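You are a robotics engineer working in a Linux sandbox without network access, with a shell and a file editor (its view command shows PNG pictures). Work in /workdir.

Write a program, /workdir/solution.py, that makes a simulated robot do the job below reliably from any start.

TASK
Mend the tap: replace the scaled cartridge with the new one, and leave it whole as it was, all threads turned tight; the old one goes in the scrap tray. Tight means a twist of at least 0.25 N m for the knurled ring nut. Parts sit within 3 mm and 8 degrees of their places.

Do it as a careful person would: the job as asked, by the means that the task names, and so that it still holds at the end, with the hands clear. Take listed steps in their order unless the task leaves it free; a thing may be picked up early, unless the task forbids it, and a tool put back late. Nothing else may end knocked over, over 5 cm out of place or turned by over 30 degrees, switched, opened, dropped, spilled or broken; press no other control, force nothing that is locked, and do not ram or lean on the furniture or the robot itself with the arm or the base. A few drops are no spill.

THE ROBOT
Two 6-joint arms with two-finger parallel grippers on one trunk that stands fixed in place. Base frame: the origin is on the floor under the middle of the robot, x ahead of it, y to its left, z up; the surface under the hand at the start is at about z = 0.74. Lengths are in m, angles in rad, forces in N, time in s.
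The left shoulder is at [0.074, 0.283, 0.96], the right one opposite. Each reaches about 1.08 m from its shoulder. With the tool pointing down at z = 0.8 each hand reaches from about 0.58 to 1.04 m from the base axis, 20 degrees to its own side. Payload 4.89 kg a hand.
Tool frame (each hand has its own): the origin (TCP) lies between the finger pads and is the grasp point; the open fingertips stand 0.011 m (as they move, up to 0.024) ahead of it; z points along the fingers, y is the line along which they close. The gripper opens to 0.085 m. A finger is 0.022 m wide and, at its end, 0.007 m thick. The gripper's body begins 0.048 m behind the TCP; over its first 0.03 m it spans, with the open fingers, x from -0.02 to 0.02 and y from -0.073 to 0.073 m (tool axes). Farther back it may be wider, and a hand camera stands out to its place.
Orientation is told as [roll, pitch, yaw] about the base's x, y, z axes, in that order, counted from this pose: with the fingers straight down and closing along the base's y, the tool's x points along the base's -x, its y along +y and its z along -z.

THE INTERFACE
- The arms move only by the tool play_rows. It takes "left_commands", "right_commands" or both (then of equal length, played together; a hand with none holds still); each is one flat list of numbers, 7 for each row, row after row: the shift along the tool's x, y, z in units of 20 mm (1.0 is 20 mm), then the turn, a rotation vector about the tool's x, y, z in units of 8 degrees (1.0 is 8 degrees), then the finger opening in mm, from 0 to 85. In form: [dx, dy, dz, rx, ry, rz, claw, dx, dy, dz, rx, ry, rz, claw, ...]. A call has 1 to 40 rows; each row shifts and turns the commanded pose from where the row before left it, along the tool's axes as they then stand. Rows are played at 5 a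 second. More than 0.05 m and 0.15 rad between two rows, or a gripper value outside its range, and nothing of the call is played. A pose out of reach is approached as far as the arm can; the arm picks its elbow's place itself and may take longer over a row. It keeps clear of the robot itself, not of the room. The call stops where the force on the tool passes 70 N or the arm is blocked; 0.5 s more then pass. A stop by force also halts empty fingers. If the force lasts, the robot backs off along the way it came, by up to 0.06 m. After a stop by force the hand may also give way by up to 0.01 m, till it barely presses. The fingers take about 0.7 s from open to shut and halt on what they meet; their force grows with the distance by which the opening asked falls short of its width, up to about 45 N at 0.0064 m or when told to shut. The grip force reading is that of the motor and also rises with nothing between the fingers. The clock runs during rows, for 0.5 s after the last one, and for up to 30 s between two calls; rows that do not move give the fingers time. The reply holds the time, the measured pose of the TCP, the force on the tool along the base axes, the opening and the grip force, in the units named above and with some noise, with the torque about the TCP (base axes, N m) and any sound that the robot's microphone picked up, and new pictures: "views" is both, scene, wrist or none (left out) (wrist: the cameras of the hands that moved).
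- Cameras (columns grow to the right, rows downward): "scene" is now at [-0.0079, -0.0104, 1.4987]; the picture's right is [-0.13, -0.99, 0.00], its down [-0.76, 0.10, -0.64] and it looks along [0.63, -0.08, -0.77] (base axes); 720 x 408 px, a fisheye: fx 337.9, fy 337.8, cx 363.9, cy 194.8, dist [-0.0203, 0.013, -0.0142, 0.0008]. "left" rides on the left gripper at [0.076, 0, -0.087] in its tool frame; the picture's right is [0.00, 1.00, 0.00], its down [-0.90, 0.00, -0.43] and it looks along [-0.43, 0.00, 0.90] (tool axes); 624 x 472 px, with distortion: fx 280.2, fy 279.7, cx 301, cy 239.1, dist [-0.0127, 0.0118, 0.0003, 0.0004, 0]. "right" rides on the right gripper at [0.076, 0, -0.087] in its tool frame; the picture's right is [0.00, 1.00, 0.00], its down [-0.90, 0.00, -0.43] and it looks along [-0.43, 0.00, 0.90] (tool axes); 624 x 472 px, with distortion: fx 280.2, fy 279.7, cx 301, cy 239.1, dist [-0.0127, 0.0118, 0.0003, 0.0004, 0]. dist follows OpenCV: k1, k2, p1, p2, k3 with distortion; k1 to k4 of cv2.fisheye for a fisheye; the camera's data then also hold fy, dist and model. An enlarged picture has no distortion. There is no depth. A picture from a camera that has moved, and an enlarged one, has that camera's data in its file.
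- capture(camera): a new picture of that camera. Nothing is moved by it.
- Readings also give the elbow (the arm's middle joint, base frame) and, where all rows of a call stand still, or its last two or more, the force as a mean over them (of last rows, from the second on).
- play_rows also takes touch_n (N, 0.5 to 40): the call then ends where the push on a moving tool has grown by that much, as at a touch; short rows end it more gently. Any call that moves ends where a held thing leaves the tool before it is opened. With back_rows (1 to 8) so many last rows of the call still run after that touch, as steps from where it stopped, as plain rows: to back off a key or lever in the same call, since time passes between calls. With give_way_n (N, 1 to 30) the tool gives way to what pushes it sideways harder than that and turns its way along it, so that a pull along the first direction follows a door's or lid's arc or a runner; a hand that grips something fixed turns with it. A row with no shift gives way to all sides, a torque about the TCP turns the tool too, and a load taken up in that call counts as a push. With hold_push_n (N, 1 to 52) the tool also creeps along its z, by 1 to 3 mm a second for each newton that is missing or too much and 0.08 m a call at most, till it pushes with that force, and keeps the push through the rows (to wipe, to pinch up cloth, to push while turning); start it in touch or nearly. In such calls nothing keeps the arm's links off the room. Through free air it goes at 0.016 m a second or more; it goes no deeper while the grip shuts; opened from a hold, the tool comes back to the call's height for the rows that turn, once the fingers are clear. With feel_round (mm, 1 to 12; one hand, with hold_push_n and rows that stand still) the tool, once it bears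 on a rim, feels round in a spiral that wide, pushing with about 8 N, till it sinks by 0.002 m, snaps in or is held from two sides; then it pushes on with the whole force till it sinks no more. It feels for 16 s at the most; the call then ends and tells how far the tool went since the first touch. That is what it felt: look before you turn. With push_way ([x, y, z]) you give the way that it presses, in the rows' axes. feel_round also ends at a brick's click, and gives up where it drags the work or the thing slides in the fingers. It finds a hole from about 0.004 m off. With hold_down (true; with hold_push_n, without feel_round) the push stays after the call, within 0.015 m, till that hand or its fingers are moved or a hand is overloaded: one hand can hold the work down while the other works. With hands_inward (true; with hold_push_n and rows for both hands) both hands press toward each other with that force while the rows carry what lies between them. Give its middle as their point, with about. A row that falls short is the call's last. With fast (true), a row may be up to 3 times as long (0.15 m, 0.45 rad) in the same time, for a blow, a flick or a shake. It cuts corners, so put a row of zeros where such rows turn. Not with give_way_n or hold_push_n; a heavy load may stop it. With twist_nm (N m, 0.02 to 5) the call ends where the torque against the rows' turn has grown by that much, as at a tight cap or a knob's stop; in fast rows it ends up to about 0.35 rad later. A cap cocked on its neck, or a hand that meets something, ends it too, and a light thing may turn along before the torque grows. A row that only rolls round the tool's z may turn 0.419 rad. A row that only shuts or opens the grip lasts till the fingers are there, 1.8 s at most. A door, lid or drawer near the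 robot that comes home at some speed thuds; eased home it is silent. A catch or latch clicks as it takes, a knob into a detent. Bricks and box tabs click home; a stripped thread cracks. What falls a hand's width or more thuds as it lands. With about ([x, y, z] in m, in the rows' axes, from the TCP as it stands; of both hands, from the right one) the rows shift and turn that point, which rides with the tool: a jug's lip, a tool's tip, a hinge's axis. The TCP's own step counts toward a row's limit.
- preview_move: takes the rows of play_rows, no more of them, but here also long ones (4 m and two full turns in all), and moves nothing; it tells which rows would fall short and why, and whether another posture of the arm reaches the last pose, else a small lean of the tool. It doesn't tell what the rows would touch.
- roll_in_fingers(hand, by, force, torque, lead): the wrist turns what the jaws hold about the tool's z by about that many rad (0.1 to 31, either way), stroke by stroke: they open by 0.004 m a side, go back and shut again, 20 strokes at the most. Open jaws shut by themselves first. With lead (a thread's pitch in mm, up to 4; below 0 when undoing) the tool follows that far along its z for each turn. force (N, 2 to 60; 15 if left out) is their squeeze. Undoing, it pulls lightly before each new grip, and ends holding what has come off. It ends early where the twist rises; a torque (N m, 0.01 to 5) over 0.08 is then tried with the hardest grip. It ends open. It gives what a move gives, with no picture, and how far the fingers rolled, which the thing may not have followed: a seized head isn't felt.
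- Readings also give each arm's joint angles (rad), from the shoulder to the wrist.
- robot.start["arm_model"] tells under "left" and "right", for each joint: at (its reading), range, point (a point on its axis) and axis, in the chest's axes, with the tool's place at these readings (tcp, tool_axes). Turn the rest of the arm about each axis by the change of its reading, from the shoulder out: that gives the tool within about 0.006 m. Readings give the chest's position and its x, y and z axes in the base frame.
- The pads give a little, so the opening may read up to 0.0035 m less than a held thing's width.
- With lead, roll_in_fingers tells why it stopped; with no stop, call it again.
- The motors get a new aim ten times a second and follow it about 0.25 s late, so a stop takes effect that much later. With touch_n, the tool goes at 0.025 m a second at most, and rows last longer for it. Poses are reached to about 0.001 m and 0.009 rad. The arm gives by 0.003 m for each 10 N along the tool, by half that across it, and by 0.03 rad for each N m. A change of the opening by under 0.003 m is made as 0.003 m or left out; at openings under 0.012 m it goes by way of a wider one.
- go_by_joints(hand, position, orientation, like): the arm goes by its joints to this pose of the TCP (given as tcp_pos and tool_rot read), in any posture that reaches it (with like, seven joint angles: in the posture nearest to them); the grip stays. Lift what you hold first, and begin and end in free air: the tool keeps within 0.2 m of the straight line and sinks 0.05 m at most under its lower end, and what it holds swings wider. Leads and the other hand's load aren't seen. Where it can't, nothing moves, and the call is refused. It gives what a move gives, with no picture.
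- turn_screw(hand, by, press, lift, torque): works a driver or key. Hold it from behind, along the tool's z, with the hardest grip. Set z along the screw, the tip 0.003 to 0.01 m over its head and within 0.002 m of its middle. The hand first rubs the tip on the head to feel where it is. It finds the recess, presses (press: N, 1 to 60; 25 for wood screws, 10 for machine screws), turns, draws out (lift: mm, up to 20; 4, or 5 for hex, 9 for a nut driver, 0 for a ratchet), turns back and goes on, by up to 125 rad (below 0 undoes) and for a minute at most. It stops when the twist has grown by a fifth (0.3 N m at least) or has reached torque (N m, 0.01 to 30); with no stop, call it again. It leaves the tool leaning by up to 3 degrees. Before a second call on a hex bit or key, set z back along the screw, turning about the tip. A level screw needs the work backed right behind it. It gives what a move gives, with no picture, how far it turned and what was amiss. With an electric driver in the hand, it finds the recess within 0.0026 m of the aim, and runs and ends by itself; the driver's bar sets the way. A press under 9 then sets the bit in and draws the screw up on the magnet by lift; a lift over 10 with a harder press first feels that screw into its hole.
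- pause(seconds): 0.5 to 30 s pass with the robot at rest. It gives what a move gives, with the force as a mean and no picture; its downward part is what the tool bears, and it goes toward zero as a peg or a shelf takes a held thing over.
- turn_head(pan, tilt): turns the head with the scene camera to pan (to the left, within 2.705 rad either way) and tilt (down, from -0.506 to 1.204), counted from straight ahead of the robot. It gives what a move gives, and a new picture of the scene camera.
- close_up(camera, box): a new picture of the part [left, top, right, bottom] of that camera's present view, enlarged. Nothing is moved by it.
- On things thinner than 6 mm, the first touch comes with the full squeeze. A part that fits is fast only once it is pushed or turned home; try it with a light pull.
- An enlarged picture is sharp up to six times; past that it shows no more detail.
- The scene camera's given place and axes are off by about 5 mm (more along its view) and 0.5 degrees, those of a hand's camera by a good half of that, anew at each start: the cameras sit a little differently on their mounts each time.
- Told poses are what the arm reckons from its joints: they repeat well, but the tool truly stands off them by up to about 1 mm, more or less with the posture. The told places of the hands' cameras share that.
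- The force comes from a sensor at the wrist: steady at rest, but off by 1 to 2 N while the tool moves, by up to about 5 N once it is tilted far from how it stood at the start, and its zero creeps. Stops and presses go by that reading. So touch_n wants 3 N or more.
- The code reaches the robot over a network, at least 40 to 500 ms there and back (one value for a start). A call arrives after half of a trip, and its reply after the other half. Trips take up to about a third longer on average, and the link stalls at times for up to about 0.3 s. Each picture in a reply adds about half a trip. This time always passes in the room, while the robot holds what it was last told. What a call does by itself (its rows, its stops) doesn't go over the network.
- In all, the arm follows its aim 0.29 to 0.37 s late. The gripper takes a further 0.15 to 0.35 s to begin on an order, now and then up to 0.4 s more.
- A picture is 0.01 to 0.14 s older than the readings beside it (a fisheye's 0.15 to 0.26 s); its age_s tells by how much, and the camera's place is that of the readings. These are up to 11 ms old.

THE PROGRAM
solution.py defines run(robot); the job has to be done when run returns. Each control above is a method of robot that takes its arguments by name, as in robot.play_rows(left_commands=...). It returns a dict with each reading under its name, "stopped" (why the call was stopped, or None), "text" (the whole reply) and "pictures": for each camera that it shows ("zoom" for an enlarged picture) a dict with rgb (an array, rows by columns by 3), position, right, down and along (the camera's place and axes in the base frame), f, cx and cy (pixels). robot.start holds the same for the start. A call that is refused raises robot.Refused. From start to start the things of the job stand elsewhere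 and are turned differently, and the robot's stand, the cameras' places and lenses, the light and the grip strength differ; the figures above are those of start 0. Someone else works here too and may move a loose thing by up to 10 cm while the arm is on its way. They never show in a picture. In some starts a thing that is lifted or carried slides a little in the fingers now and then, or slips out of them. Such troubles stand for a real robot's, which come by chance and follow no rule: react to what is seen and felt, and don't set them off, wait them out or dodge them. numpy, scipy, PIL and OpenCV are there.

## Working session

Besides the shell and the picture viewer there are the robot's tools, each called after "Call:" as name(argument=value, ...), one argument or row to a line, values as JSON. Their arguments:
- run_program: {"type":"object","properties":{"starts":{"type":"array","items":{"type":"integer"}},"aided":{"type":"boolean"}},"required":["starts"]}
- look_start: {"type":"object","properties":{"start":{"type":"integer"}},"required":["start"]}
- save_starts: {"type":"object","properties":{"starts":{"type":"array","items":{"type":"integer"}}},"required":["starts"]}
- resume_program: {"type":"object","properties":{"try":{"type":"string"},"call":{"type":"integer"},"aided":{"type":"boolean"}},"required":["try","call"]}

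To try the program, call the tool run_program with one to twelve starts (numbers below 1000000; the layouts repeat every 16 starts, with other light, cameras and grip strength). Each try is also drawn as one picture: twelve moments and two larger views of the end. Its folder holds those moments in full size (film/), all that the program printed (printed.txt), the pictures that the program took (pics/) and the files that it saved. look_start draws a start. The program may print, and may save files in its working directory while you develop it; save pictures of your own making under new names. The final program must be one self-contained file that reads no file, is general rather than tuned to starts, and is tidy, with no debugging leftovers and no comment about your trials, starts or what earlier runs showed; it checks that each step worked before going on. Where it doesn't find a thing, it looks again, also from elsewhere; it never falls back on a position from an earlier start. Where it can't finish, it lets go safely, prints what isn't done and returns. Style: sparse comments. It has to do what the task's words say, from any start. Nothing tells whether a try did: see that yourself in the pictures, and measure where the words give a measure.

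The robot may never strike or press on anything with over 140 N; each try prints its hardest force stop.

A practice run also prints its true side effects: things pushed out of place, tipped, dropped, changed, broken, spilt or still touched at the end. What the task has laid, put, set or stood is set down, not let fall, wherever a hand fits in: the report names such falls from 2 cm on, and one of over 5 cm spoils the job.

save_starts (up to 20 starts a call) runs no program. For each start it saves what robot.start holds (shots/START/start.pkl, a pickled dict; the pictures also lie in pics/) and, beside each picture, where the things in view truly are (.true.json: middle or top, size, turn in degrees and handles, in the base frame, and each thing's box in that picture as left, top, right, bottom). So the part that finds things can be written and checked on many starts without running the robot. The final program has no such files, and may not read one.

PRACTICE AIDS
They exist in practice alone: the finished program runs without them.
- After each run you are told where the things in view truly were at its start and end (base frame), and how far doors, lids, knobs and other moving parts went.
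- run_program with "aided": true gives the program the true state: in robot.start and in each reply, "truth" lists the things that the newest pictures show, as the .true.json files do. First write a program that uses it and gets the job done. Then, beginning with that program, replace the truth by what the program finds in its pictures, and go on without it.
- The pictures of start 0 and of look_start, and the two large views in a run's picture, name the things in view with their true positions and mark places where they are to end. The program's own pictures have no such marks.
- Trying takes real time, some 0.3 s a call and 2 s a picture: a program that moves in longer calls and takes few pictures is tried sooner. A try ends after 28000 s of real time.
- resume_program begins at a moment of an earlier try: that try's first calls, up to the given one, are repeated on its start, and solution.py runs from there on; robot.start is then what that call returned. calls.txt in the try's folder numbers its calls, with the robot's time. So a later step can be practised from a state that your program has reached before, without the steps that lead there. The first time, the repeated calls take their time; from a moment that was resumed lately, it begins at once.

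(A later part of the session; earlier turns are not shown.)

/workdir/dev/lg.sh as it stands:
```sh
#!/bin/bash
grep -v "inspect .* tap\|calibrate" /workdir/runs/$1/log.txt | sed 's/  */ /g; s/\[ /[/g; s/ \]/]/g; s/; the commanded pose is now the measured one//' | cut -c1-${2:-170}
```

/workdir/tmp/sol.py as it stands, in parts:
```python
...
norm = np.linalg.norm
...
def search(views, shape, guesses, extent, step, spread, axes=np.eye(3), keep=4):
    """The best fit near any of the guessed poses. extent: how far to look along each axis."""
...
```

Call:
run_program(
  starts=[48,49,51,52,53,54,55,56],
  aided=true,
)

```text
start 48: the program ran to its end; ended at 2126 s after 1021 calls; force stops 0; side effects: none; picture: runs/037_start48/film.png
truly, at the start (base frame, m): mixer tap middle [0.794, 0.075, 0.802], turned 116.0 degrees; new cartridge middle [0.794, 0.323, 0.776], turned 74.0 degrees; chrome dome middle [0.773, 0.065, 0.871], turned 116.0 degrees; tap lever middle [0.802, 0.079, 0.906], turned 116.0 degrees; tap scrap top [0.671, -0.234, 0.744], turned 95.0 degrees; small teal t-shirt middle [0.497, -0.121, 0.777], its own corners (two of the hem, then the upper outer ends) [[0.427, -0.122, 0.742], [0.481, -0.123, 0.741], [0.524, -0.216, 0.741], [0.437, -0.04, 0.745]], the middle of its top edge [0.588, -0.128, 0.741], 20% lying open; leaflet middle [0.511, 0.208, 0.873], turned 92.0 degrees; scrap tray middle [0.671, -0.234, 0.754], turned 95.0 degrees
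truly, at the end (base frame, m): mixer tap middle [0.794, 0.075, 0.802], turned 116.0 degrees; new cartridge middle [0.76, 0.062, 0.883], turned 112.0 degrees; chrome dome middle [0.716, 0.21, 0.759], turned 116.0 degrees; tap lever middle [0.854, 0.469, 0.756], turned 116.0 degrees; scaled cartridge middle [0.672, -0.237, 0.776], turned 117.0 degrees; tap scrap top [0.671, -0.234, 0.744], turned 95.0 degrees
Setback: the left arm finds no clear way
Setback: the left arm finds no clear way
Setback: the left arm finds no clear way
Setback: laid on its side
Setback: the new cartridge met nothing to stand on
Setback: the new cartridge is not seated
Setback: the new cartridge slipped out of the fingers
Setback: the left arm fell short of its goal
Setback: the left arm fell short of its goal
Setback: the left arm fell short of its goal
Setback: the left arm fell short of its goal
Setback: the left arm fell short of its goal
Setback: the left arm fell short of its goal
Not done: fit the new cartridge
Not done: fit the ring nut
Not done: fit the dome
Not done: fit the lever

start 49: the program ran to its end; ended at 979 s after 529 calls; force stops 0; side effects: none; picture: runs/037_start49/film.png
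truly, at the start (base frame, m): mixer tap middle [0.858, 0.012, 0.802], turned 94.0 degrees; new cartridge middle [0.833, 0.237, 0.776], turned 80.0 degrees; chrome dome middle [0.835, 0.01, 0.871], turned 94.0 degrees; tap lever middle [0.866, 0.013, 0.906], turned 94.0 degrees; tap scrap top [0.781, -0.265, 0.744], turned 113.0 degrees; small teal t-shirt middle [0.547, -0.221, 0.777], its own corners (two of the hem, then the upper outer ends) [[0.477, -0.222, 0.742], [0.531, -0.223, 0.741], [0.574, -0.316, 0.741], [0.487, -0.14, 0.745]], the middle of its top edge [0.638, -0.228, 0.741], 20% lying open; leaflet middle [0.501, 0.142, 0.873], turned 90.0 degrees
truly, at the end (base frame, m): mixer tap middle [0.857, 0.013, 0.802], turned 94.0 degrees; new cartridge middle [0.836, 0.012, 0.872], turned 94.0 degrees; chrome dome middle [0.834, 0.011, 0.871], turned 94.0 degrees; tap lever middle [0.865, 0.013, 0.906], turned 94.0 degrees; scaled cartridge middle [0.783, -0.265, 0.776], turned 93.0 degrees; tap scrap top [0.781, -0.265, 0.744], turned 113.0 degrees
Setback: laid on its side
Setback: the left arm was stopped: stopped in row 2 (left hand): the arm was blocked (forearm on something outside); the commanded pose is now the measured one
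Setback: the left arm finds no clear way
Setback: the left arm finds no clear way
Setback: laid on its side
Setback: the new cartridge slipped out of the fingers

start 51: the program ran to its end; ended at 973 s after 490 calls; force stops 0; side effects: none; picture: runs/037_start51/film.png
truly, at the start (base frame, m): mixer tap middle [0.7, 0.125, 0.802], turned 69.0 degrees; new cartridge middle [0.657, 0.359, 0.776], turned 70.0 degrees; chrome dome middle [0.679, 0.133, 0.871], turned 69.0 degrees; tap lever middle [0.708, 0.122, 0.906], turned 69.0 degrees; tap scrap top [0.692, -0.179, 0.744], turned 75.0 degrees; scrap tray middle [0.692, -0.179, 0.754], turned 75.0 degrees; leaflet middle [0.406, 0.329, 0.873], turned 87.0 degrees; small teal t-shirt middle [0.397, -0.071, 0.777], its own corners (two of the hem, then the upper outer ends) [[0.327, -0.072, 0.742], [0.382, -0.073, 0.741], [0.424, -0.165, 0.741], [0.337, 0.01, 0.745]], the middle of its top edge [0.488, -0.078, 0.741], 20% lying open; white spares dish middle [0.656, 0.36, 0.746], turned 70.0 degrees
truly, at the end (base frame, m): mixer tap middle [0.7, 0.125, 0.802], turned 69.0 degrees; new cartridge middle [0.681, 0.133, 0.872], turned 68.0 degrees; chrome dome middle [0.679, 0.134, 0.871], turned 69.0 degrees; tap lever middle [0.708, 0.122, 0.906], turned 69.0 degrees; scaled cartridge middle [0.696, -0.181, 0.776], turned 68.0 degrees; tap scrap top [0.692, -0.179, 0.744], turned 75.0 degrees
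Setback: laid on its side
Setback: the left arm finds no clear way
Setback: the left arm finds no clear way
Setback: laid on its side

start 52: the program ran to its end; ended at 1338 s after 675 calls; force stops 0; side effects: none; picture: runs/037_start52/film.png
truly, at the start (base frame, m): mixer tap middle [0.742, -0.009, 0.802], turned 80.0 degrees; new cartridge middle [0.842, 0.184, 0.776], turned 121.0 degrees; chrome dome middle [0.72, -0.005, 0.871], turned 80.0 degrees; tap lever middle [0.751, -0.011, 0.906], turned 80.0 degrees; tap scrap top [0.79, -0.235, 0.744], turned 128.0 degrees; leaflet middle [0.502, 0.308, 0.873], turned 86.0 degrees; small teal t-shirt middle [0.497, -0.121, 0.777], its own corners (two of the hem, then the upper outer ends) [[0.427, -0.122, 0.742], [0.481, -0.123, 0.741], [0.524, -0.216, 0.741], [0.437, -0.04, 0.745]], the middle of its top edge [0.588, -0.128, 0.741], 20% lying open; white spares dish middle [0.841, 0.183, 0.746], turned 121.0 degrees; scrap tray middle [0.79, -0.235, 0.754], turned 128.0 degrees
truly, at the end (base frame, m): mixer tap middle [0.742, -0.009, 0.802], turned 80.0 degrees; new cartridge middle [0.721, -0.006, 0.872], turned 79.0 degrees; chrome dome middle [0.719, -0.005, 0.871], turned 79.0 degrees; tap lever middle [0.75, -0.011, 0.906], turned 80.0 degrees; scaled cartridge middle [0.79, -0.239, 0.776], turned 87.0 degrees; tap scrap top [0.79, -0.235, 0.744], turned 128.0 degrees; leaflet middle [0.5, 0.31, 0.873], turned 87.0 degrees
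Setback: the right arm finds no clear way
Setback: laid on its side
Setback: laid on its side
Setback: the ring nut slipped out of the fingers
Setback: laid on its side
Setback: the new cartridge slipped out of the fingers

start 53: the program ran to its end; ended at 1074 s after 553 calls; force stops 0; side effects: none; picture: runs/037_start53/film.png
truly, at the start (base frame, m): mixer tap middle [0.876, 0.11, 0.802], turned 33.0 degrees; new cartridge middle [0.783, 0.358, 0.776], turned 112.0 degrees; chrome dome middle [0.863, 0.129, 0.871], turned 33.0 degrees; tap lever middle [0.88, 0.102, 0.906], turned 33.0 degrees; tap scrap top [0.701, -0.171, 0.744], turned 121.0 degrees; leaflet middle [0.467, 0.282, 0.873], turned 87.0 degrees; small teal t-shirt middle [0.497, -0.071, 0.777], its own corners (two of the hem, then the upper outer ends) [[0.427, -0.072, 0.742], [0.482, -0.073, 0.741], [0.524, -0.165, 0.741], [0.437, 0.01, 0.745]], the middle of its top edge [0.588, -0.078, 0.741], 20% lying open; white spares dish middle [0.782, 0.358, 0.746], turned 112.0 degrees; scrap tray middle [0.701, -0.171, 0.754], turned 121.0 degrees
truly, at the end (base frame, m): mixer tap middle [0.876, 0.11, 0.802], turned 33.0 degrees; new cartridge middle [0.864, 0.128, 0.872], turned 32.0 degrees; chrome dome middle [0.863, 0.129, 0.871], turned -25.0 degrees; tap lever middle [0.881, 0.103, 0.906], turned 33.0 degrees; scaled cartridge middle [0.699, -0.175, 0.776], turned 33.0 degrees; tap scrap top [0.701, -0.171, 0.744], turned 121.0 degrees
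Setback: laid on its side
Setback: the left arm fell short of its goal
Setback: the left arm finds no clear way
Setback: laid on its side
Setback: the dome is not where it was last seen
Setback: the lever is not where it was last seen

start 54: the program ran to its end; ended at 879 s after 486 calls; force stops 0; side effects: none; picture: runs/037_start54/film.png
truly, at the start (base frame, m): mixer tap middle [0.698, -0.011, 0.802], turned 118.0 degrees; new cartridge middle [0.661, 0.223, 0.776], turned 72.0 degrees; chrome dome middle [0.678, -0.022, 0.871], turned 118.0 degrees; tap lever middle [0.706, -0.007, 0.906], turned 118.0 degrees; tap scrap top [0.615, -0.251, 0.744], turned 127.0 degrees; leaflet middle [0.357, 0.107, 0.873], turned 99.0 degrees; scrap tray middle [0.615, -0.251, 0.754], turned 127.0 degrees; white spares dish middle [0.66, 0.224, 0.746], turned 72.0 degrees; small teal t-shirt middle [0.397, -0.221, 0.777], its own corners (two of the hem, then the upper outer ends) [[0.327, -0.222, 0.742], [0.382, -0.223, 0.741], [0.424, -0.315, 0.741], [0.337, -0.14, 0.745]], the middle of its top edge [0.488, -0.228, 0.741], 20% lying open
truly, at the end (base frame, m): mixer tap middle [0.698, -0.011, 0.802], turned 118.0 degrees; new cartridge middle [0.679, -0.02, 0.872], turned 120.0 degrees; chrome dome middle [0.677, -0.022, 0.871], turned 118.0 degrees; tap lever middle [0.705, -0.006, 0.906], turned 119.0 degrees; scaled cartridge middle [0.615, -0.251, 0.776], turned 118.0 degrees; tap scrap top [0.615, -0.251, 0.744], turned 127.0 degrees
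Setback: laid on its side
Setback: the right arm finds no clear way
Setback: the right arm finds no clear way
Setback: laid on its side

start 55: the program ran to its end; ended at 1033 s after 503 calls; force stops 0; side effects: none; picture: runs/037_start55/film.png
truly, at the start (base frame, m): mixer tap middle [0.839, 0.009, 0.802], turned 80.0 degrees; new cartridge middle [0.803, 0.233, 0.776], turned 61.0 degrees; chrome dome middle [0.816, 0.013, 0.871], turned 80.0 degrees; tap lever middle [0.847, 0.007, 0.906], turned 80.0 degrees; tap scrap top [0.754, -0.22, 0.744], turned 80.0 degrees; leaflet middle [0.547, 0.311, 0.873], turned 91.0 degrees; small teal t-shirt middle [0.547, -0.121, 0.777], its own corners (two of the hem, then the upper outer ends) [[0.477, -0.122, 0.742], [0.531, -0.123, 0.741], [0.574, -0.216, 0.741], [0.487, -0.04, 0.745]], the middle of its top edge [0.638, -0.128, 0.741], 20% lying open; scrap tray middle [0.754, -0.22, 0.754], turned 80.0 degrees; white spares dish middle [0.802, 0.234, 0.746], turned 61.0 degrees
truly, at the end (base frame, m): mixer tap middle [0.839, 0.008, 0.802], turned 80.0 degrees; new cartridge middle [0.818, 0.012, 0.872], turned 80.0 degrees; chrome dome middle [0.816, 0.012, 0.871], turned 78.0 degrees; tap lever middle [0.847, 0.007, 0.906], turned 80.0 degrees; scaled cartridge middle [0.733, -0.182, 0.776], turned 20.0 degrees; tap scrap top [0.754, -0.22, 0.744], turned 80.0 degrees; leaflet middle [0.547, 0.311, 0.873], turned 91.0 degrees
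Setback: the left arm finds no clear way
Setback: the left arm finds no clear way
Setback: the left arm finds no clear way
Setback: laid on its side
Setback: the ring nut is not where it was last seen

start 56: the program ran to its end; ended at 956 s after 477 calls; force stops 0; side effects: none; picture: runs/037_start56/film.png
truly, at the start (base frame, m): mixer tap middle [0.764, 0.146, 0.802], turned 61.0 degrees; new cartridge middle [0.769, 0.372, 0.776], turned 77.0 degrees; chrome dome middle [0.744, 0.157, 0.871], turned 61.0 degrees; tap lever middle [0.771, 0.142, 0.906], turned 61.0 degrees; tap scrap top [0.715, -0.088, 0.744], turned 81.0 degrees; leaflet middle [0.503, 0.291, 0.873], turned 94.0 degrees; small teal t-shirt middle [0.497, -0.071, 0.777], its own corners (two of the hem, then the upper outer ends) [[0.427, -0.072, 0.742], [0.481, -0.073, 0.741], [0.524, -0.166, 0.741], [0.437, 0.01, 0.745]], the middle of its top edge [0.588, -0.078, 0.741], 20% lying open; scrap tray middle [0.715, -0.088, 0.754], turned 81.0 degrees; white spares dish middle [0.767, 0.372, 0.746], turned 77.0 degrees
truly, at the end (base frame, m): mixer tap middle [0.763, 0.147, 0.802], turned 61.0 degrees; new cartridge middle [0.745, 0.157, 0.872], turned 63.0 degrees; chrome dome middle [0.743, 0.157, 0.871], turned 61.0 degrees; tap lever middle [0.771, 0.142, 0.906], turned 60.0 degrees; scaled cartridge middle [0.716, -0.083, 0.776], turned 61.0 degrees; tap scrap top [0.715, -0.088, 0.744], turned 81.0 degrees; leaflet middle [0.503, 0.291, 0.873], turned 94.0 degrees
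Setback: laid on its side
Setback: the left arm finds no clear way
Setback: the left arm finds no clear way
Setback: laid on its side
```

```bash
cd /workdir; for s in 49 51 52 53 54 55 56; do echo "--- $s"; dev/lg.sh 037_start$s 130 | grep -E "DROP|look_for|hand_over [lr].* [lr]|PRINT|blocked" | grep -v "laid on\|no clear" | sed 's/\[[0-9]* [0-9]*s\] look_for/ lf/; s/est \[[^]]*\]//' | cut -c1-110 | tr '\n' ';'; echo; done
```

```text
--- 49
[33 65s] DROP lever [705. 140. 740.];[36 70s] ! {'stopped': 'stopped in row 2 (left hand): the arm was blocked (forearm on something outside)'};[36 70s] PRINT Setback: the left arm was stopped: stopped in row 2 (left hand): the arm was blocked (forearm o; lf lever [690. 170.] 0.33 (0.33) err [-0.8 1. -1.4] yaw 0.5 tilt 2.4/0 ;[241 445s] DROP new cartridge [700. 285. 739.3]; lf new cartridge [715. 275.] 0.37 (0.37)  tilt 89 true [0.711, 0.258, 0.756] 8.0 90 ;[270 497s] PRINT Setback: the new cartridge slipped out of the fingers; lf new cartridge [720. 320.] 0.33 (0.33)  tilt 89 true [0.721, 0.27, 0.757] 26.0 90 ;[309 571s] hand_over left right ;
--- 51
[34 71s] DROP lever [770. 270. 740.]; lf lever [750. 255.] 0.37 (0.37) err [0.2 -0. 0.9] yaw 0.6 tilt 0.2/0 ;[229 461s] DROP new cartridge [840. 475. 739.3]; lf new cartridge [845. 465.] 0.42 (0.42)  tilt 88 true [0.842, 0.446, 0.757] -9.0 90 ;[270 543s] hand_over left right ;
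--- 52
[74 147s] DROP dome [695. 160. 740.]; lf dome [690. 155.] 0.27 (0.27)  tilt 91 true [0.696, 0.163, 0.768] 150.0 90 ; lf dome [740. 120.] 0.28 (0.28)  tilt 89 true [0.696, 0.163, 0.768] 150.0 90 ;[125 254s] hand_over left right ;[204 423s] DROP ring nut [740. 280. 740.]; lf ring nut [750. 310.] 0.41 (0.41)  tilt 180 true [0.747, 0.315, 0.752] -162.0 180 ;[247 504s] hand_over left right ;[248 510s] PRINT Setback: the ring nut slipped out of the fingers; lf ring nut [660. -270.] 0.48 (0.48) err [0.2 -0.3 -1.3] yaw 59.0 tilt 0.2/0 ;[351 698s] DROP new cartridge [780. 315. 739.3]; lf new cartridge [785. 300.] 0.26 (0.25)  tilt 90 true [0.787, 0.291, 0.759] 8.0 90 ; lf new cartridge [785. 240.] 0.30 (0.30)  tilt 91 true [0.787, 0.291, 0.759] 8.0 90 ;[400 800s] hand_over left right ;[432 868s] PRINT Setback: the new cartridge slipped out of the fingers; lf new cartridge [720. -6.] 0.45 (0.45) err [-0.4 -0. 0.7] yaw -0.7 tilt 0.1/0 ;
--- 53
[36 75s] DROP lever [720. 55. 740.]; lf lever [680. 85.] 0.38 (0.38) err [0.1 0.3 0.8] yaw -0.0 tilt 0.1/0 ;[105 217s] PRINT Setback: the left arm fell short of its goal;[241 481s] DROP new cartridge [765. 220. 739.3]; lf new cartridge [775. 235.] 0.47 (0.47)  tilt 89 true [0.778, 0.247, 0.757] 167.0 90 ;[282 570s] hand_over left right ;[425 844s] PRINT Setback: the dome is not where it was last seen; lf dome [775. 500.] 0.00 (0.11) err [-26.7 3.1 -7.7] yaw 80.7 tilt 179.1/0 ; lf dome [800. 555.] 0.00 (0.07) err [-21.4 38. -2.1] yaw 166.7 tilt 89.3/0 ; lf dome [855. 480.] 0.40 (0.40) err [-0. -0.2 1.3] yaw 58.0 tilt 0.4/0 ;[491 965s] PRINT Setback: the lever is not where it was last seen; lf lever [705. 80.] 0.41 (0.41) err [-0.1 0.9 0.3] yaw 0.9 tilt 0.8/0 ;
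--- 54
[33 63s] DROP lever [750. -165. 740.]; lf lever [770. -150.] 0.35 (0.35) err [1. 0.6 1.2] yaw 0.5 tilt 1.7/0 ;[233 423s] DROP new cartridge [705. 350. 739.3]; lf new cartridge [710. 345.] 0.41 (0.41)  tilt 88 true [0.704, 0.323, 0.756] -10.0 90 ;[276 500s] hand_over left right ;
--- 55
[214 436s] DROP new cartridge [860. 320. 739.3]; lf new cartridge [860. 310.] 0.45 (0.45)  tilt 88 true [0.861, 0.294, 0.757] -8.0 89 ;[257 523s] hand_over left right ;[314 640s] PRINT Setback: the ring nut is not where it was last seen; lf ring nut [725. 345.] 0.00 (0.17) err [104.9 101.4 -4.3] yaw 33.7 tilt 177.8/0 (old truth) ; lf ring nut [695. 280.] 0.57 (0.57) err [0.3 -0.2 -0.6] yaw 36.0 tilt 0.4/0 ;
--- 56
[36 78s] DROP lever [875. 265. 740.]; lf lever [845. 255.] 0.40 (0.40) err [0.2 0.6 0.1] yaw 1.0 tilt 0.2/0 ;[227 469s] DROP new cartridge [885. 445. 739.3]; lf new cartridge [885. 435.] 0.42 (0.42)  tilt 89 true [0.876, 0.418, 0.756] -25.0 90 ;[268 552s] hand_over left right ;
```

```bash
cd /workdir && dev/lg.sh 037_start48 190 | awk '/DROP/{f=1} f' | grep -v "likely" | head -90
```

```text
[208 399s] DROP new cartridge [885. 405. 739.3]
[208 399s] PRINT Setback: laid on its side
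[217 409s] == seek new cartridge
[225 430s] look_for new cartridge [890. 390.] 0.43 (0.43) est [894.5 408.5 756.2] tilt 89 true [0.889, 0.376, 0.757] -8.0 90 
[225 430s] == fit new cartridge
[225 430s] choose_grip new cartridge left [893.1 398.6 764.4] yaw -98 tilt 0 0.02 
[225 430s] choose_grip new cartridge left [893.1 398.6 764.4] yaw -98 tilt 0 0.02 
[230 441s] inspect left new cartridge 0.45 est [894.7 408.4 756.3] tilt 89 true [0.889, 0.376, 0.757] -8.0 90 
[230 441s] choose_grip new cartridge left [893.3 398.5 764.5] yaw -98 tilt 0 0.02 
[234 450s] == hand_over left
[235 450s] check_load left 0.43 seen [-8.7 1.1 -6.5] [-110.8 31.1 -108.6] held [-10. 0. -8.2] [-108.2 30.3 -110.7] est [894.9 408.3 823.1] tilt 89 true [0.89, 0.375, 0.824] -8.0 90 
[239 461s] check_load left 0.37 seen [-9.2 1.2 -6.2] [-111.4 31.2 -108.1] held [-8.8 1. -6.3] [-111.4 31.2 -108.1] est [596.3 54.7 1172.1] tilt 93 true [0.573, 0.033, 1.17] -43.0 91 
[248 478s] hand_over left right 
[251 486s] check_load right 0.54 seen [-1.4 -0.3 -51.9] [-0.5 1.5 -58.7] held [0. 0. -51.] [0. 0. -58.7] err [1.8 0.6 1.6] yaw -92.4 tilt 0.1/2 
[253 492s] PRINT Setback: the new cartridge met nothing to stand on
[259 500s] == fit new cartridge
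[259 500s] == offer right new cartridge
[265 515s] measure_tap right err [0.5 -0. 0.] yaw 0.2 tilt 0.0/0 at [773.9 64.8] 26.2 
[267 516s] check_load right 0.53 seen [-1.7 0.4 -51.5] [-0.6 1.5 -58.7] held [0. 0. -51.] [0. 0. -58.7] err [2.4 0.2 1.8] yaw -92.8 tilt 0.3/2 
[269 522s] lower right 23.9 at [773.9 65.1 914.9] 
[270 534s] ! {'stopped': 'stopped in row 2 (right hand): it sank and bears again, or is held from two sides'}
[270 534s] feel {"right joints allow a turn about the tool's z of": [4.014, -1.92], 'the right tool went since the first touch': [0.0007, -0.0016, -0.0029]}
[272 537s] press right z 0.8983 F 27.5
[277 544s] press right z 0.8977 F 29.9
[281 549s] press right z 0.8974 F 28.0
[285 555s] press right z 0.8972 F 27.2
[289 561s] press right z 0.8969 F 28.8
[293 567s] press right z 0.8971 F 27.4
[301 579s] press right z 0.9345 F 25.4
[303 581s] press right z 0.9344 F 39.9
[305 584s] press right z 0.9343 F 56.9
[307 587s] PRINT Setback: the new cartridge is not seated
[316 597s] == seek new cartridge
[325 617s] look_for new cartridge [774. 65.] 0.42 (0.42) err [-0.2 0.3 0.7] yaw 0.5 tilt 3.7/4 
[325 617s] == fit new cartridge
[325 617s] choose_grip new cartridge left [775.4 63. 897.] yaw -51 tilt 4 0.02 
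[325 617s] choose_grip new cartridge left [775.4 63. 897.] yaw -51 tilt 4 0.02 
[331 628s] inspect left new cartridge 0.48 err [-0.3 0.3 1.1] yaw -0.3 tilt 3.7/4 
[331 628s] find_lug left new cartridge err [-0.6 0.7 2.2] yaw -0.3 tilt 0.0/4 
[331 628s] choose_grip new cartridge left [774.3 64.3 897.5] yaw -52 tilt 0 0.02 
[339 645s] press right z 0.7960 F 14.6
[346 658s] == offer left new cartridge
[352 671s] measure_tap left err [0.3 0.4 0.] yaw 0.5 tilt 0.0/0 at [773.7 65.1] 26.5 
[353 675s] ! {'stopped': 'stopped in row 15 (left hand): the held thing left the tool'}
[353 675s] PRINT Setback: the new cartridge slipped out of the fingers
[361 684s] == seek new cartridge
[364 692s] look_for new cartridge [774. 65.] 0.00 (0.12) est [767.9 69.2 862.6] tilt 1 true [0.758, 0.067, 0.883] 127.0 69 
[369 701s] look_for new cartridge [815. -85.] 0.00 (0.09) est [755.7 -60.1 760.4] tilt 88 true [0.758, 0.067, 0.883] 127.0 69 
[374 710s] look_for new cartridge [945. 70.] 0.00 (0.11) est [888.5 138.7 753.6] tilt 92 true [0.758, 0.067, 0.883] 127.0 69 
[382 729s] look_for new cartridge [820. 265.] 0.00 (0.10) est [824.6 305.2 757.] tilt 94 true [0.758, 0.067, 0.883] 127.0 69 
[390 749s] look_for new cartridge [860. 70.] 0.09 (0.14) est [808.4 81.8 777.5] tilt 85 true [0.758, 0.067, 0.883] 127.0 69 
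[397 765s] look_for new cartridge [835. -15.] 0.00 (0.12) est [812.3 40.6 786.4] tilt 91 true [0.758, 0.067, 0.883] 127.0 69 
[404 782s] look_for new cartridge [836. 96.] 0.00 (0.12) est [821.5 107.8 787.4] tilt 93 true [0.758, 0.067, 0.883] 127.0 69 
[412 805s] look_for new cartridge [832. 26.] 0.09 (0.14) est [811.9 97.2 778.4] tilt 91 true [0.758, 0.067, 0.883] 127.0 69 
[418 821s] look_for new cartridge [778. 135.] 0.09 (0.14) est [791.1 76. 780.4] tilt 86 true [0.758, 0.067, 0.883] 127.0 69 
[425 839s] look_for new cartridge [769. -5.] 0.00 (0.08) est [787.5 40.3 782.6] tilt 93 true [0.758, 0.067, 0.883] 127.0 69 
[431 853s] look_for new cartridge [715. 104.] 0.00 (0.10) est [699.7 59.5 782.1] tilt 91 true [0.758, 0.067, 0.883] 127.0 69 
[437 864s] look_for new cartridge [711. 34.] 0.00 (0.08) est [785.3 81.4 765.1] tilt 95 true [0.759, 0.061, 0.883] 129.0 72 
[443 878s] look_for new cartridge [792. 325.] 0.00 (0.10) est [832.7 338. 770.3] tilt 94 true [0.759, 0.061, 0.883] 129.0 72 
[449 888s] look_for new cartridge [672. -236.] 0.00 (0.60) est [670.9 -237.6 744.8] tilt 0 true [0.759, 0.061, 0.883] 129.0 72 
[460 911s] look_for new cartridge [885. 385.] 0.00 (0.10) est [857.6 363.6 754.5] tilt 89 true [0.759, 0.061, 0.883] 129.0 72 
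[461 918s] ! {'left hand out of reach, approached as far as the arm can': "row 17 (row 17: the arm would meet the robot's body; short by 0.008 m and 0.0 rad)"}
[462 919s] ! {'left hand out of reach, approached as far as the arm can': "row 1 (row 1: the arm would meet the robot's body; short by 0.016 m and 0.0 rad)"}
[463 920s] ! {'left hand out of reach, approached as far as the arm can': "row 1 (row 1: the arm would meet the robot's body; short by 0.016 m and 0.0 rad)"}
[464 921s] ! {'left hand out of reach, approached as far as the arm can': "row 1 (row 1: the arm would meet the robot's body; short by 0.015 m and 0.0 rad)"}
[464 921s] PRINT Setback: the left arm fell short of its goal
[473 929s] == seek new cartridge
[479 943s] look_for new cartridge [774. 65.] 0.00 (0.08) est [780.1 68.5 832.8] tilt 3 true [0.759, 0.061, 0.883] 129.0 72 
[487 966s] look_for new cartridge [905. 70.] 0.08 (0.14) est [876. 87.8 762.5] tilt 92 true [0.759, 0.061, 0.883] 129.0 72 
[492 978s] look_for new cartridge [795. -60.] 0.00 (0.12) est [748.6 4.2 754.7] tilt 90 true [0.759, 0.061, 0.883] 129.0 72 
[501 994s] look_for new cartridge [836. 96.] 0.00 (0.13) est [823.3 105.2 788.7] tilt 91 true [0.759, 0.061, 0.883] 129.0 72 
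[507 1009s] look_for new cartridge [832. 26.] 0.00 (0.08) est [821.1 58.5 779.2] tilt 94 true [0.759, 0.061, 0.883] 129.0 72 
[512 1018s] look_for new cartridge [778. 135.] 0.11 (0.18) est [788.3 81.6 783.] tilt 89 true [0.759, 0.061, 0.883] 129.0 72 
[521 1038s] look_for new cartridge [769. -5.] 0.00 (0.06) est [735. 34.9 784.] tilt 90 true [0.759, 0.061, 0.883] 129.0 72 
[527 1051s] look_for new cartridge [715. 104.] 0.00 (0.11) est [695.8 66.2 788.1] tilt 91 true [0.759, 0.061, 0.883] 129.0 72 
[532 1061s] look_for new cartridge [711. 34.] 0.00 (0.09) est [759.4 53.3 764.9] tilt 3 true [0.759, 0.061, 0.883] 129.0 72 
[538 1073s] look_for new cartridge [810. -95.] 0.00 (0.09) est [749.7 -64.6 760.3] tilt 90 true [0.759, 0.061, 0.883] 129.0 72 
[549 1097s] look_for new cartridge [825. 260.] 0.00 (0.12) est [792.7 288.7 754.8] tilt 93 true [0.759, 0.061, 0.883] 129.0 72 
[557 1117s] look_for new cartridge [840. -10.] 0.00 (0.12) est [830.1 63.3 762.9] tilt 1 true [0.759, 0.061, 0.883] 129.0 72 
[563 1130s] look_for new cartridge [792. 325.] 0.00 (0.12) est [795.1 355.4 758.2] tilt 88 true [0.759, 0.061, 0.883] 129.0 72 
[569 1139s] look_for new cartridge [672. -236.] 0.00 (0.59) est [671. -237.7 744.9] tilt 0 true [0.759, 0.061, 0.883] 129.0 72 
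[576 1159s] look_for new cartridge [285. -300.] 0.00 (0.12) est [274.5 -387.3 757.7] tilt 96 true [0.759, 0.061, 0.883] 129.0 72 
[580 1170s] ! {'left hand out of reach, approached as far as the arm can': "row 12 (row 12: the arm would meet the robot's body; short by 0.021 m and 0.052 rad)"}
[581 1171s] ! {'left hand out of reach, approached as far as the arm can': "row 1 (row 1: the arm would meet the robot's body; short by 0.011 m and 0.017 rad)"}
[582 1172s] ! {'left hand out of reach, approached as far as the arm can': "row 1 (row 1: the arm would meet the robot's body; short by 0.011 m and 0.017 rad)"}
[583 1173s] ! {'left hand out of reach, approached as far as the arm can': "row 1 (row 1: the arm would meet the robot's body; short by 0.011 m and 0.017 rad)"}
[583 1173s] PRINT Setback: the left arm fell short of its goal
[592 1181s] == seek new cartridge
[595 1188s] look_for new cartridge [774. 65.] 0.00 (0.11) est [768.9 69.2 828.6] tilt 3 true [0.759, 0.061, 0.883] 129.0 72 
[601 1198s] look_for new cartridge [836. 96.] 0.00 (0.12) est [821.1 108.4 784.2] tilt 91 true [0.759, 0.061, 0.883] 129.0 72 
```

```bash
cd /workdir && awk '$1>=249 && $1<=254 || $1>=343 && $1<=353' runs/037_start48/rows.txt | cut -c1-230; echo; dev/lg.sh 037_start52 190 | awk -F'[][ ]' '($2>=228 && $2<=249) || ($2>=415 && $2<=433)'; awk '$1>=240 && $1<=248 || $1>=420 && $1<=432' runs/037_start52/rows.txt | cut -c1-200; echo;  dev/lg.sh 037_start49 190 | awk -F'[][ ]' '($2>=260 && $2<=270)'; awk '$1>=264 && $1<=270' runs/037_start49/rows.txt | cut -c1-200
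```

```text
249 484.5 fit/park right n=22 claw=30 [0.2807,0.0261,0.8255] [-0.001,0.002,1.489] [-0.7,-0.2,0.2] [0.03,-0.11,0.01] 0.0346 26.6 other [0.2, -1.2, -0.1] None
250 485.6 fit/park right n=1 claw=30 [0.2804,0.0249,0.8249] [0.0,0.002,1.489] [-0.5,0.0,0.0] [0.01,-0.07,0.01] 0.0346 26.1 other [0.1, -1.2, 0.2] None
252 487.0 park/lower right n=1 claw=30 [0.2804,0.0249,0.8249] [0.0,0.002,1.489] [-0.8,0.3,0.0] [-0.03,-0.11,0.01] 0.0346 26.4 other [0.1, -1.3, 0.0] None
253 492.2 park/lower right n=22 claw=30 [0.2804,0.025,0.7593] [-0.001,0.002,1.489] [-0.1,0.0,-0.1] [0.02,-0.02,0.02] 0.0346 25.7 other [0.2, -1.3, 0.0] None
254 493.8 persist/back_out right n=4 claw=30 [0.2798,0.0246,0.8268] [0.0,0.002,1.489] [-0.5,-0.2,-0.9] [0.05,-0.07,-0.02] 0.0346 26.7 other [-0.2, -1.4, 0.1] None
343 653.6 fit/pick right n=12 claw=0 [0.6899,-0.4108,1.1999] [0.003,-0.263,1.133] [0.0,0.1,0.6] [-0.05,0.02,-0.01] 0.0 37.4 other [-0.5, -0.8, -0.1] None
344 654.7 fit/pick right n=1 claw=0 [0.6904,-0.4097,1.1998] [0.003,-0.262,1.134] [-0.2,0.6,0.6] [-0.11,-0.01,-0.03] 0.0 37.4 other [-0.5, -0.5, -0.3] None
345 656.5 fit/pick right n=1 claw=85 [0.6904,-0.4097,1.1998] [0.003,-0.262,1.134] [-0.5,0.3,0.2] [-0.05,-0.06,-0.03] 0.085 0.0 other [-0.1, -0.6, -0.2] None
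346 657.9 fit/pick left n=3 claw=30 [0.7741,0.0642,0.9433] [-0.003,-0.002,-0.902] [-0.8,-0.7,-0.4] [0.09,-0.13,-0.04] 0.0349 25.1 other [-0.1, 0.6, 0.2] None
347 661.6 fit/offer left n=13 claw=30 [0.7746,0.0644,0.9518] [-0.002,0.0,-2.551] [-0.3,0.1,-0.5] [-0.03,-0.07,0.0] 0.0349 24.4 other [-0.2, 1.0, 0.5] None
348 662.6 fit/offer left n=1 claw=30 [0.7734,0.0649,0.9506] [0.0,0.001,-2.551] [0.1,-0.3,-0.6] [0.0,-0.01,0.01] 0.0349 24.6 other [-0.2, 0.6, 0.6] None
349 664.4 measure_tap/inspect left n=5 claw=30 [0.7335,0.0676,0.9431] [0.0,0.003,3.073] [0.4,-0.3,-0.7] [0.03,0.04,-0.01] 0.0349 25.0 other [0.1, 0.9, 0.6] None
351 671.3 measure_tap/inspect left n=28 claw=30 [0.8091,0.0835,0.9432] [-0.002,0.001,0.455] [0.3,-0.1,-0.6] [-0.01,0.01,0.0] 0.0346 24.5 other [-0.2, 1.0, 0.7] None
353 675.4 fit/offer left n=22 claw=30 [0.7853,0.0707,0.9687] [-0.002,0.0,-1.545] [-0.7,-0.1,0.6] [0.0,-0.11,-0.02] 0.0302 0.0 other [-0.3, 0.8, 0.5] stopped in row 15 (left hand):

[232 476s] == hand_over left
[233 476s] check_load left 0.56 seen [-0.1 0.1 0.1] [0. 179.9 0.3] held [0. 0. 0.4] [-0. 180. -0.] est [747.6 316. 833.3] tilt 179 true [0.747, 0.316, 0.819] -162.0 180 
[238 486s] check_load left 0.57 seen [-0.2 -0.3 0.3] [-0. 179.8 0.2] held [0. 0. 0.4] [-0. 180. -0.] est [581.8 41.8 1169.9] tilt 90 true [0.572, 0.032, 1.17] 135.0 91 
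[247 504s] hand_over left right 
[248 510s] ! {'stopped': 'stopped in row 20 (right hand): the held thing left the tool', 'heard': 'thud'}
[248 510s] PRINT Setback: the ring nut slipped out of the fingers
[415 831s] inspect right new cartridge 0.55 err [3. -1. 0.1] yaw 179.6 tilt 0.1/0 
[415 831s] find_lug right new cartridge err [-0.1 -0.3 0.7] yaw 0.4 tilt 0.0/0 
[415 831s] choose_grip new cartridge right [579.5 -372.6 791.] yaw -5 tilt 0 0.02 
[419 839s] == offer right new cartridge
[427 855s] measure_tap right err [1. -0.9 0.] yaw -0.1 tilt 0.0/0 at [720.4 -5.9] -10.1 
[429 861s] check_load right 0.54 seen [0.3 -0.1 -56.3] [-0.6 -0.2 172.5] held [0.8 -0. -56.1] [-0.6 -0.2 172.5] err [-0.1 -0.1 0.2] yaw 3.1 tilt 0.5/1 
[432 868s] ! {'stopped': 'stopped in row 17 (right hand): the held thing left the tool'}
[432 868s] PRINT Setback: the new cartridge slipped out of the fingers
240 490.9 take_off/hand_over right n=14 claw=60 [0.5604,0.0201,1.1694] [2.924,-1.571,-2.138] [-3.7,1.0,-5.5] [0.6,-0.52,-0.44] 0.0605 0.0 other [0.7, 0.2, 2.2] None
241 493.3 take_off/hand_over right n=1 claw=43 [0.5603,0.0201,1.1695] [-2.873,-1.571,-2.625] [-4.2,0.7,-5.3] [0.54,-0.46,-0.45] 0.0497 57.0 other [0.9, 0.3, 2.4] None
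242 494.7 take_off/hand_over left n=1 claw=62 [0.5816,0.0415,1.1699] [-1.569,-0.002,-0.782] [0.8,-0.1,2.9] [0.17,-0.15,-0.09] 0.0617 0.1 other [-3.9, 0.7, -5.7] None
243 496.4 take_off/hand_over left n=4 claw=62 [0.6301,0.0916,1.1698] [-1.567,-0.002,-0.781] [0.5,0.1,3.3] [0.2,-0.18,-0.05] 0.0617 0.0 other [-3.7, 0.9, -5.4] None
244 498.0 take_off/hand_over right n=4 claw=43 [0.5111,-0.0289,1.1693] [3.058,-1.571,-2.272] [-4.0,0.2,-5.3] [0.58,-0.48,-0.39] 0.0497 56.6 other [0.2, -0.1, 3.5] None
245 501.4 take_off/hand_over left n=13 claw=62 [0.6884,0.4101,1.1999] [0.0,-0.265,-1.131] [0.3,-0.4,0.1] [0.03,0.03,-0.01] 0.0617 0.1 other [-4.1, 0.8, -5.6] None
246 502.4 take_off/hand_over left n=1 claw=62 [0.6903,0.4099,1.2001] [0.002,-0.263,-1.131] [0.5,-0.6,0.2] [0.06,0.07,-0.02] 0.0617 0.0 other [-4.0, 0.8, -5.7] None
247 503.8 take_off/hand_over left n=1 claw=85 [0.6903,0.4098,1.2002] [0.002,-0.264,-1.133] [0.3,-0.6,0.2] [0.06,0.05,-0.01] 0.0852 0.0 other [-4.0, 0.5, -5.5] None
248 509.5 take_off/park right n=21 claw=43 [0.6661,-0.3086,0.8469] [0.002,0.004,-0.174] [-0.6,-0.2,-0.8] [0.02,-0.08,0.0] 0.0432 0.0 other [0.2, -0.4, 0.2] stopped in row 20 (right hand)
420 844.9 fit/offer right n=23 claw=30 [0.7194,-0.004,0.9478] [0.004,-0.001,3.102] [0.0,-0.6,-1.3] [0.09,0.0,0.0] 0.0343 37.0 other [0.6, -0.6, 0.0] None
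421 845.9 fit/offer right n=1 claw=30 [0.7214,-0.0053,0.9519] [0.004,0.0,3.102] [-0.6,-0.3,-0.9] [0.04,-0.07,-0.01] 0.0343 36.6 other [0.5, -0.2, 0.0] None
422 847.7 measure_tap/inspect right n=5 claw=30 [0.6911,0.0203,0.9434] [0.003,0.0,2.443] [-0.4,-1.4,-0.8] [0.21,-0.05,-0.01] 0.0343 37.1 other [0.5, -0.2, 0.4] None
423 848.7 measure_tap/inspect right n=1 claw=30 [0.6901,0.0205,0.9432] [0.003,0.0,2.445] [-0.4,-1.0,-0.9] [0.15,-0.06,-0.01] 0.0343 36.4 other [0.3, -0.5, 0.0] None
425 854.1 measure_tap/inspect right n=21 claw=30 [0.7588,-0.0126,0.9422] [-0.002,0.003,-0.169] [-0.2,-0.6,-0.8] [0.07,-0.03,0.01] 0.0343 36.8 other [0.5, -0.3, 0.3] None
426 855.1 measure_tap/inspect right n=1 claw=30 [0.7588,-0.0128,0.9429] [-0.002,0.003,-0.169] [-0.3,-0.7,-0.8] [0.09,-0.03,0.0] 0.0343 36.3 other [0.7, -0.7, 0.1] None
428 861.2 fit/offer right n=24 claw=30 [0.7209,-0.0058,0.9508] [0.004,0.0,3.099] [-0.2,-0.5,-1.5] [0.07,-0.02,0.0] 0.0343 35.8 other [0.5, -0.2, 0.3] None
430 862.6 offer/lower right n=1 claw=30 [0.7207,-0.0059,0.9504] [0.005,0.009,3.098] [0.0,-0.8,-1.2] [0.12,0.0,0.0] 0.0343 36.7 other [0.4, -0.1, 0.4] None
431 863.7 offer/lower right n=1 claw=30 [0.7206,-0.0058,0.9515] [0.004,0.009,3.1] [0.0,-0.4,-0.7] [0.06,0.01,0.0] 0.0343 36.1 other [0.1, -0.3, 0.2] None
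432 867.8 offer/lower right n=29 claw=30 [0.7208,-0.0054,0.9077] [0.004,0.007,3.098] [-0.1,-0.5,0.5] [0.1,-0.06,0.0] 0.03 0.0 other [0.2, 0.0, 0.0] stopped in row 17 (right hand)

[265 488s] inspect left new cartridge 0.43 est [708. 290.6 756.7] tilt 88 true [0.711, 0.258, 0.756] 8.0 90 
[265 488s] choose_grip new cartridge left [709.3 280.7 765.] yaw -82 tilt 0 0.02 
[270 497s] ! {'stopped': 'stopped in row 5 (left hand): the held thing left the tool'}
[270 497s] PRINT Setback: the new cartridge slipped out of the fingers
264 487.6 pick/inspect left n=1 claw=55 [0.7115,0.2663,0.8291] [-0.001,0.002,-1.433] [-0.5,0.1,0.3] [0.0,-0.08,0.02] 0.0553 0.0 other [-0.3, 0.0, 0.8] None
266 489.1 fit/pick left n=1 claw=55 [0.7089,0.2808,0.8311] [-0.002,0.0,-1.435] [-0.5,-0.2,0.0] [0.05,-0.08,0.01] 0.0553 0.1 other [-0.1, 0.1, 0.8] None
267 490.0 fit/pick left n=1 claw=55 [0.7089,0.2807,0.8322] [-0.002,0.002,-1.433] [-0.8,-0.2,0.0] [0.03,-0.14,0.01] 0.0553 0.0 other [-0.1, 0.1, 0.8] None
268 493.5 fit/pick left n=14 claw=55 [0.7094,0.2807,0.7653] [-0.002,0.002,-1.433] [-0.4,0.0,0.7] [0.0,-0.06,0.02] 0.0553 0.1 other [0.1, 0.1, 0.9] None
269 495.7 fit/pick left n=1 claw=30 [0.7094,0.2806,0.7653] [-0.002,0.002,-1.433] [-0.5,0.2,0.5] [-0.03,-0.08,0.02] 0.0345 17.1 other [-0.1, 0.0, 0.8] None
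270 497.3 fit/pick left n=6 claw=30 [0.7096,0.2807,0.817] [0.002,0.002,-1.433] [-0.6,-0.4,0.3] [0.05,-0.09,0.01] 0.0289 0.0 other [0.2, 0.1, 0.8] stopped in row 5 (left hand): 
```

```bash
cd /workdir && python - <<'EOF'
import re,glob,numpy as np
n=0
for f in sorted(glob.glob('runs/0[23]*/log.txt')):
    cur=''
    for l in open(f):
        if '==' in l: cur=l.split('==')[1].strip()
        m=re.search(r'check_load (\w+) ([\d.]+) seen \[(.*?)\] \[(.*?)\] held \[(.*?)\] \[(.*?)\] err \[(.*?)\] yaw (\S+) tilt (\S+)',l)
        if m:
            n+=1
            seen,held,err=(np.array(m[k].split(),float) for k in (3,5,7))
            if np.linalg.norm(seen-held)<.3 and abs(held[1])>0.05 or np.linalg.norm(err)>2.5: print(f[5:16],l.split(']')[0],cur,seen,held,err,m[8],m[9])
print(n)
EOF
```

```text
020_start12 [34 72s take_off lever [  2.2  -0.7 -26.8] [  2.6  -0.3 -26.8] [ 0.6  1.6 -4.6] 1.1 2.5/0
020_start12 [130 296s scrap old cartridge [  1.8  -1.  -54. ] [  1.6  -0.4 -53.5] [ 1.2  1.6 -1.7] 4.1 0.8/0
020_start12 [357 824s fit new cartridge [ -2.4  -0.3 -52.3] [ -2.2  -0.3 -52. ] [ 4.   1.7 -1.1] 178.0 4.4/4
020_start12 [370 850s fit new cartridge [ -2.   -0.1 -55.3] [ -1.8  -0.3 -55.4] [ 4.   1.4 -1.2] -177.8 1.2/1
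020_start13 [32 65s take_off lever [  2.2   0.6 -25.2] [  2.5   0.2 -24.8] [ 1.1 -0.2 -3. ] -0.6 2.6/0
020_start13 [351 758s fit dome [  2.    0.3 -26.9] [  2.4   0.8 -27.5] [-1.4  0.5  2.6] 61.2 0.1/1
026_start35 [183 409s offer left new cartridge [  1.4   0.8 -52.8] [  0.   0. -51.] [-0.3  0.4  2.7] 0.8 0.2/0
026_start47 [369 692s offer left dome [ -0.1   0.2 -25.9] [  0.    0.  -25.3] [-1.  -1.7  1.8] 0.2 0.0/0
026_start47 [409 764s offer left lever [ -1.7  -0.2 -22.9] [ -2.    0.3 -23.2] [-1.5 -0.1  8.5] 0.9 6.7/7
030_start40 [33 61s take_off lever [ -1.2  -0.2 -22.2] [ -1.7  -0.  -23.1] [0.2 0.7 4.4] 0.1 4.2/4
030_start42 [351 680s offer left lever [  0.9   0.  -22.9] [  0.    0.  -23.2] [-2.  -1.5 -0.2] -0.6 0.4/0
033_start39 [514 1102s offer right lever [ -3.2  -0.5 -23.9] [ -2.9  -0.1 -23.5] [-1.5 -1.4  8.3] -0.5 7.2/7
034_start45 [156 306s scrap old cartridge [ -1.    1.2 -52.3] [  0.   0. -51.] [1.3 0.8 2. ] -0.2 0.2/0
034_start46 [170 318s take_off ring nut [ -0.5   0.2 -22.5] [  0.    0.  -24.5] [-0.   0.5 -2.5] 88.6 0.3/0
034_start48 [32 62s take_off lever [ -2.3  -0.8 -22.3] [  0.    0.  -23.2] [0.4 0.2 3.7] -0.8 0.2/3
035_start43 [245 491s offer right ring nut [ -1.3  -0.2 -27. ] [  0.    0.  -24.5] [-0.5 -0.1  3.3] 60.6 0.1/0
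035_start52 [342 681s offer left lever [ -0.8  -0.3 -22.3] [  0.    0.  -23.2] [-1.  -0.   5.1] -0.4 0.1/4
035_start59 [361 646s offer left lever [ -0.3   0.3 -22.1] [  0.    0.  -23.2] [-1.4  0.1  3. ] -0.4 0.2/2
036_start65 [79 152s hand_over left [-55.7   0.4 -29.6] [-55.5  -0.  -29.4] [-0.1 -0.6  4.6] 0.3 2.3/3
036_start67 [97 185s hand_over left [ 68.6  -0.4 -49. ] [ 69.2   0.3 -49.6] [-14.4   5.6  -9.5] -0.4 0.9/4
036_start67 [108 203s take_off lever [ 71.6   0.5 -51.3] [ 71.2   0.6 -51.6] [-17.    5.7 -11. ] -0.1 0.3/3
037_start48 [43 79s take_off lever [ -0.9  -0.3 -22.6] [  0.    0.  -23.2] [-0.3 -0.2  3.9] 0.2 0.2/2
037_start48 [267 516s offer right new cartridge [ -1.7   0.4 -51.5] [  0.   0. -51.] [2.4 0.2 1.8] -92.8 0.3/2
037_start49 [312 578s hand_over left [ -0.2   0.3 -51.8] [  0.   0. -51.] [ 1.7 -0.3  2. ] -82.2 0.1/2
037_start52 [403 807s hand_over left [ -2.7   1.1 -45.5] [ -2.4   0.8 -45.9] [3.2 2.7 5.2] -178.6 1.0/1
037_start53 [285 577s hand_over left [  0.8   0.1 -52.4] [  0.   0. -51.] [2.3 0.2 1.6] 94.8 0.2/1
037_start54 [279 506s hand_over left [  0.3   0.7 -50.5] [  0.   0. -51.] [3.4 2.  0.8] 175.0 0.3/2
037_start55 [260 529s hand_over left [ -2.1   0.5 -50. ] [  0.   0. -51.] [ 3.5 -2.   0.9] 174.9 0.3/2
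037_start56 [271 560s hand_over left [ -0.7  -0.5 -51.9] [  0.   0. -51.] [ 0.8 -2.2  1.5] -93.5 0.3/2
362
```

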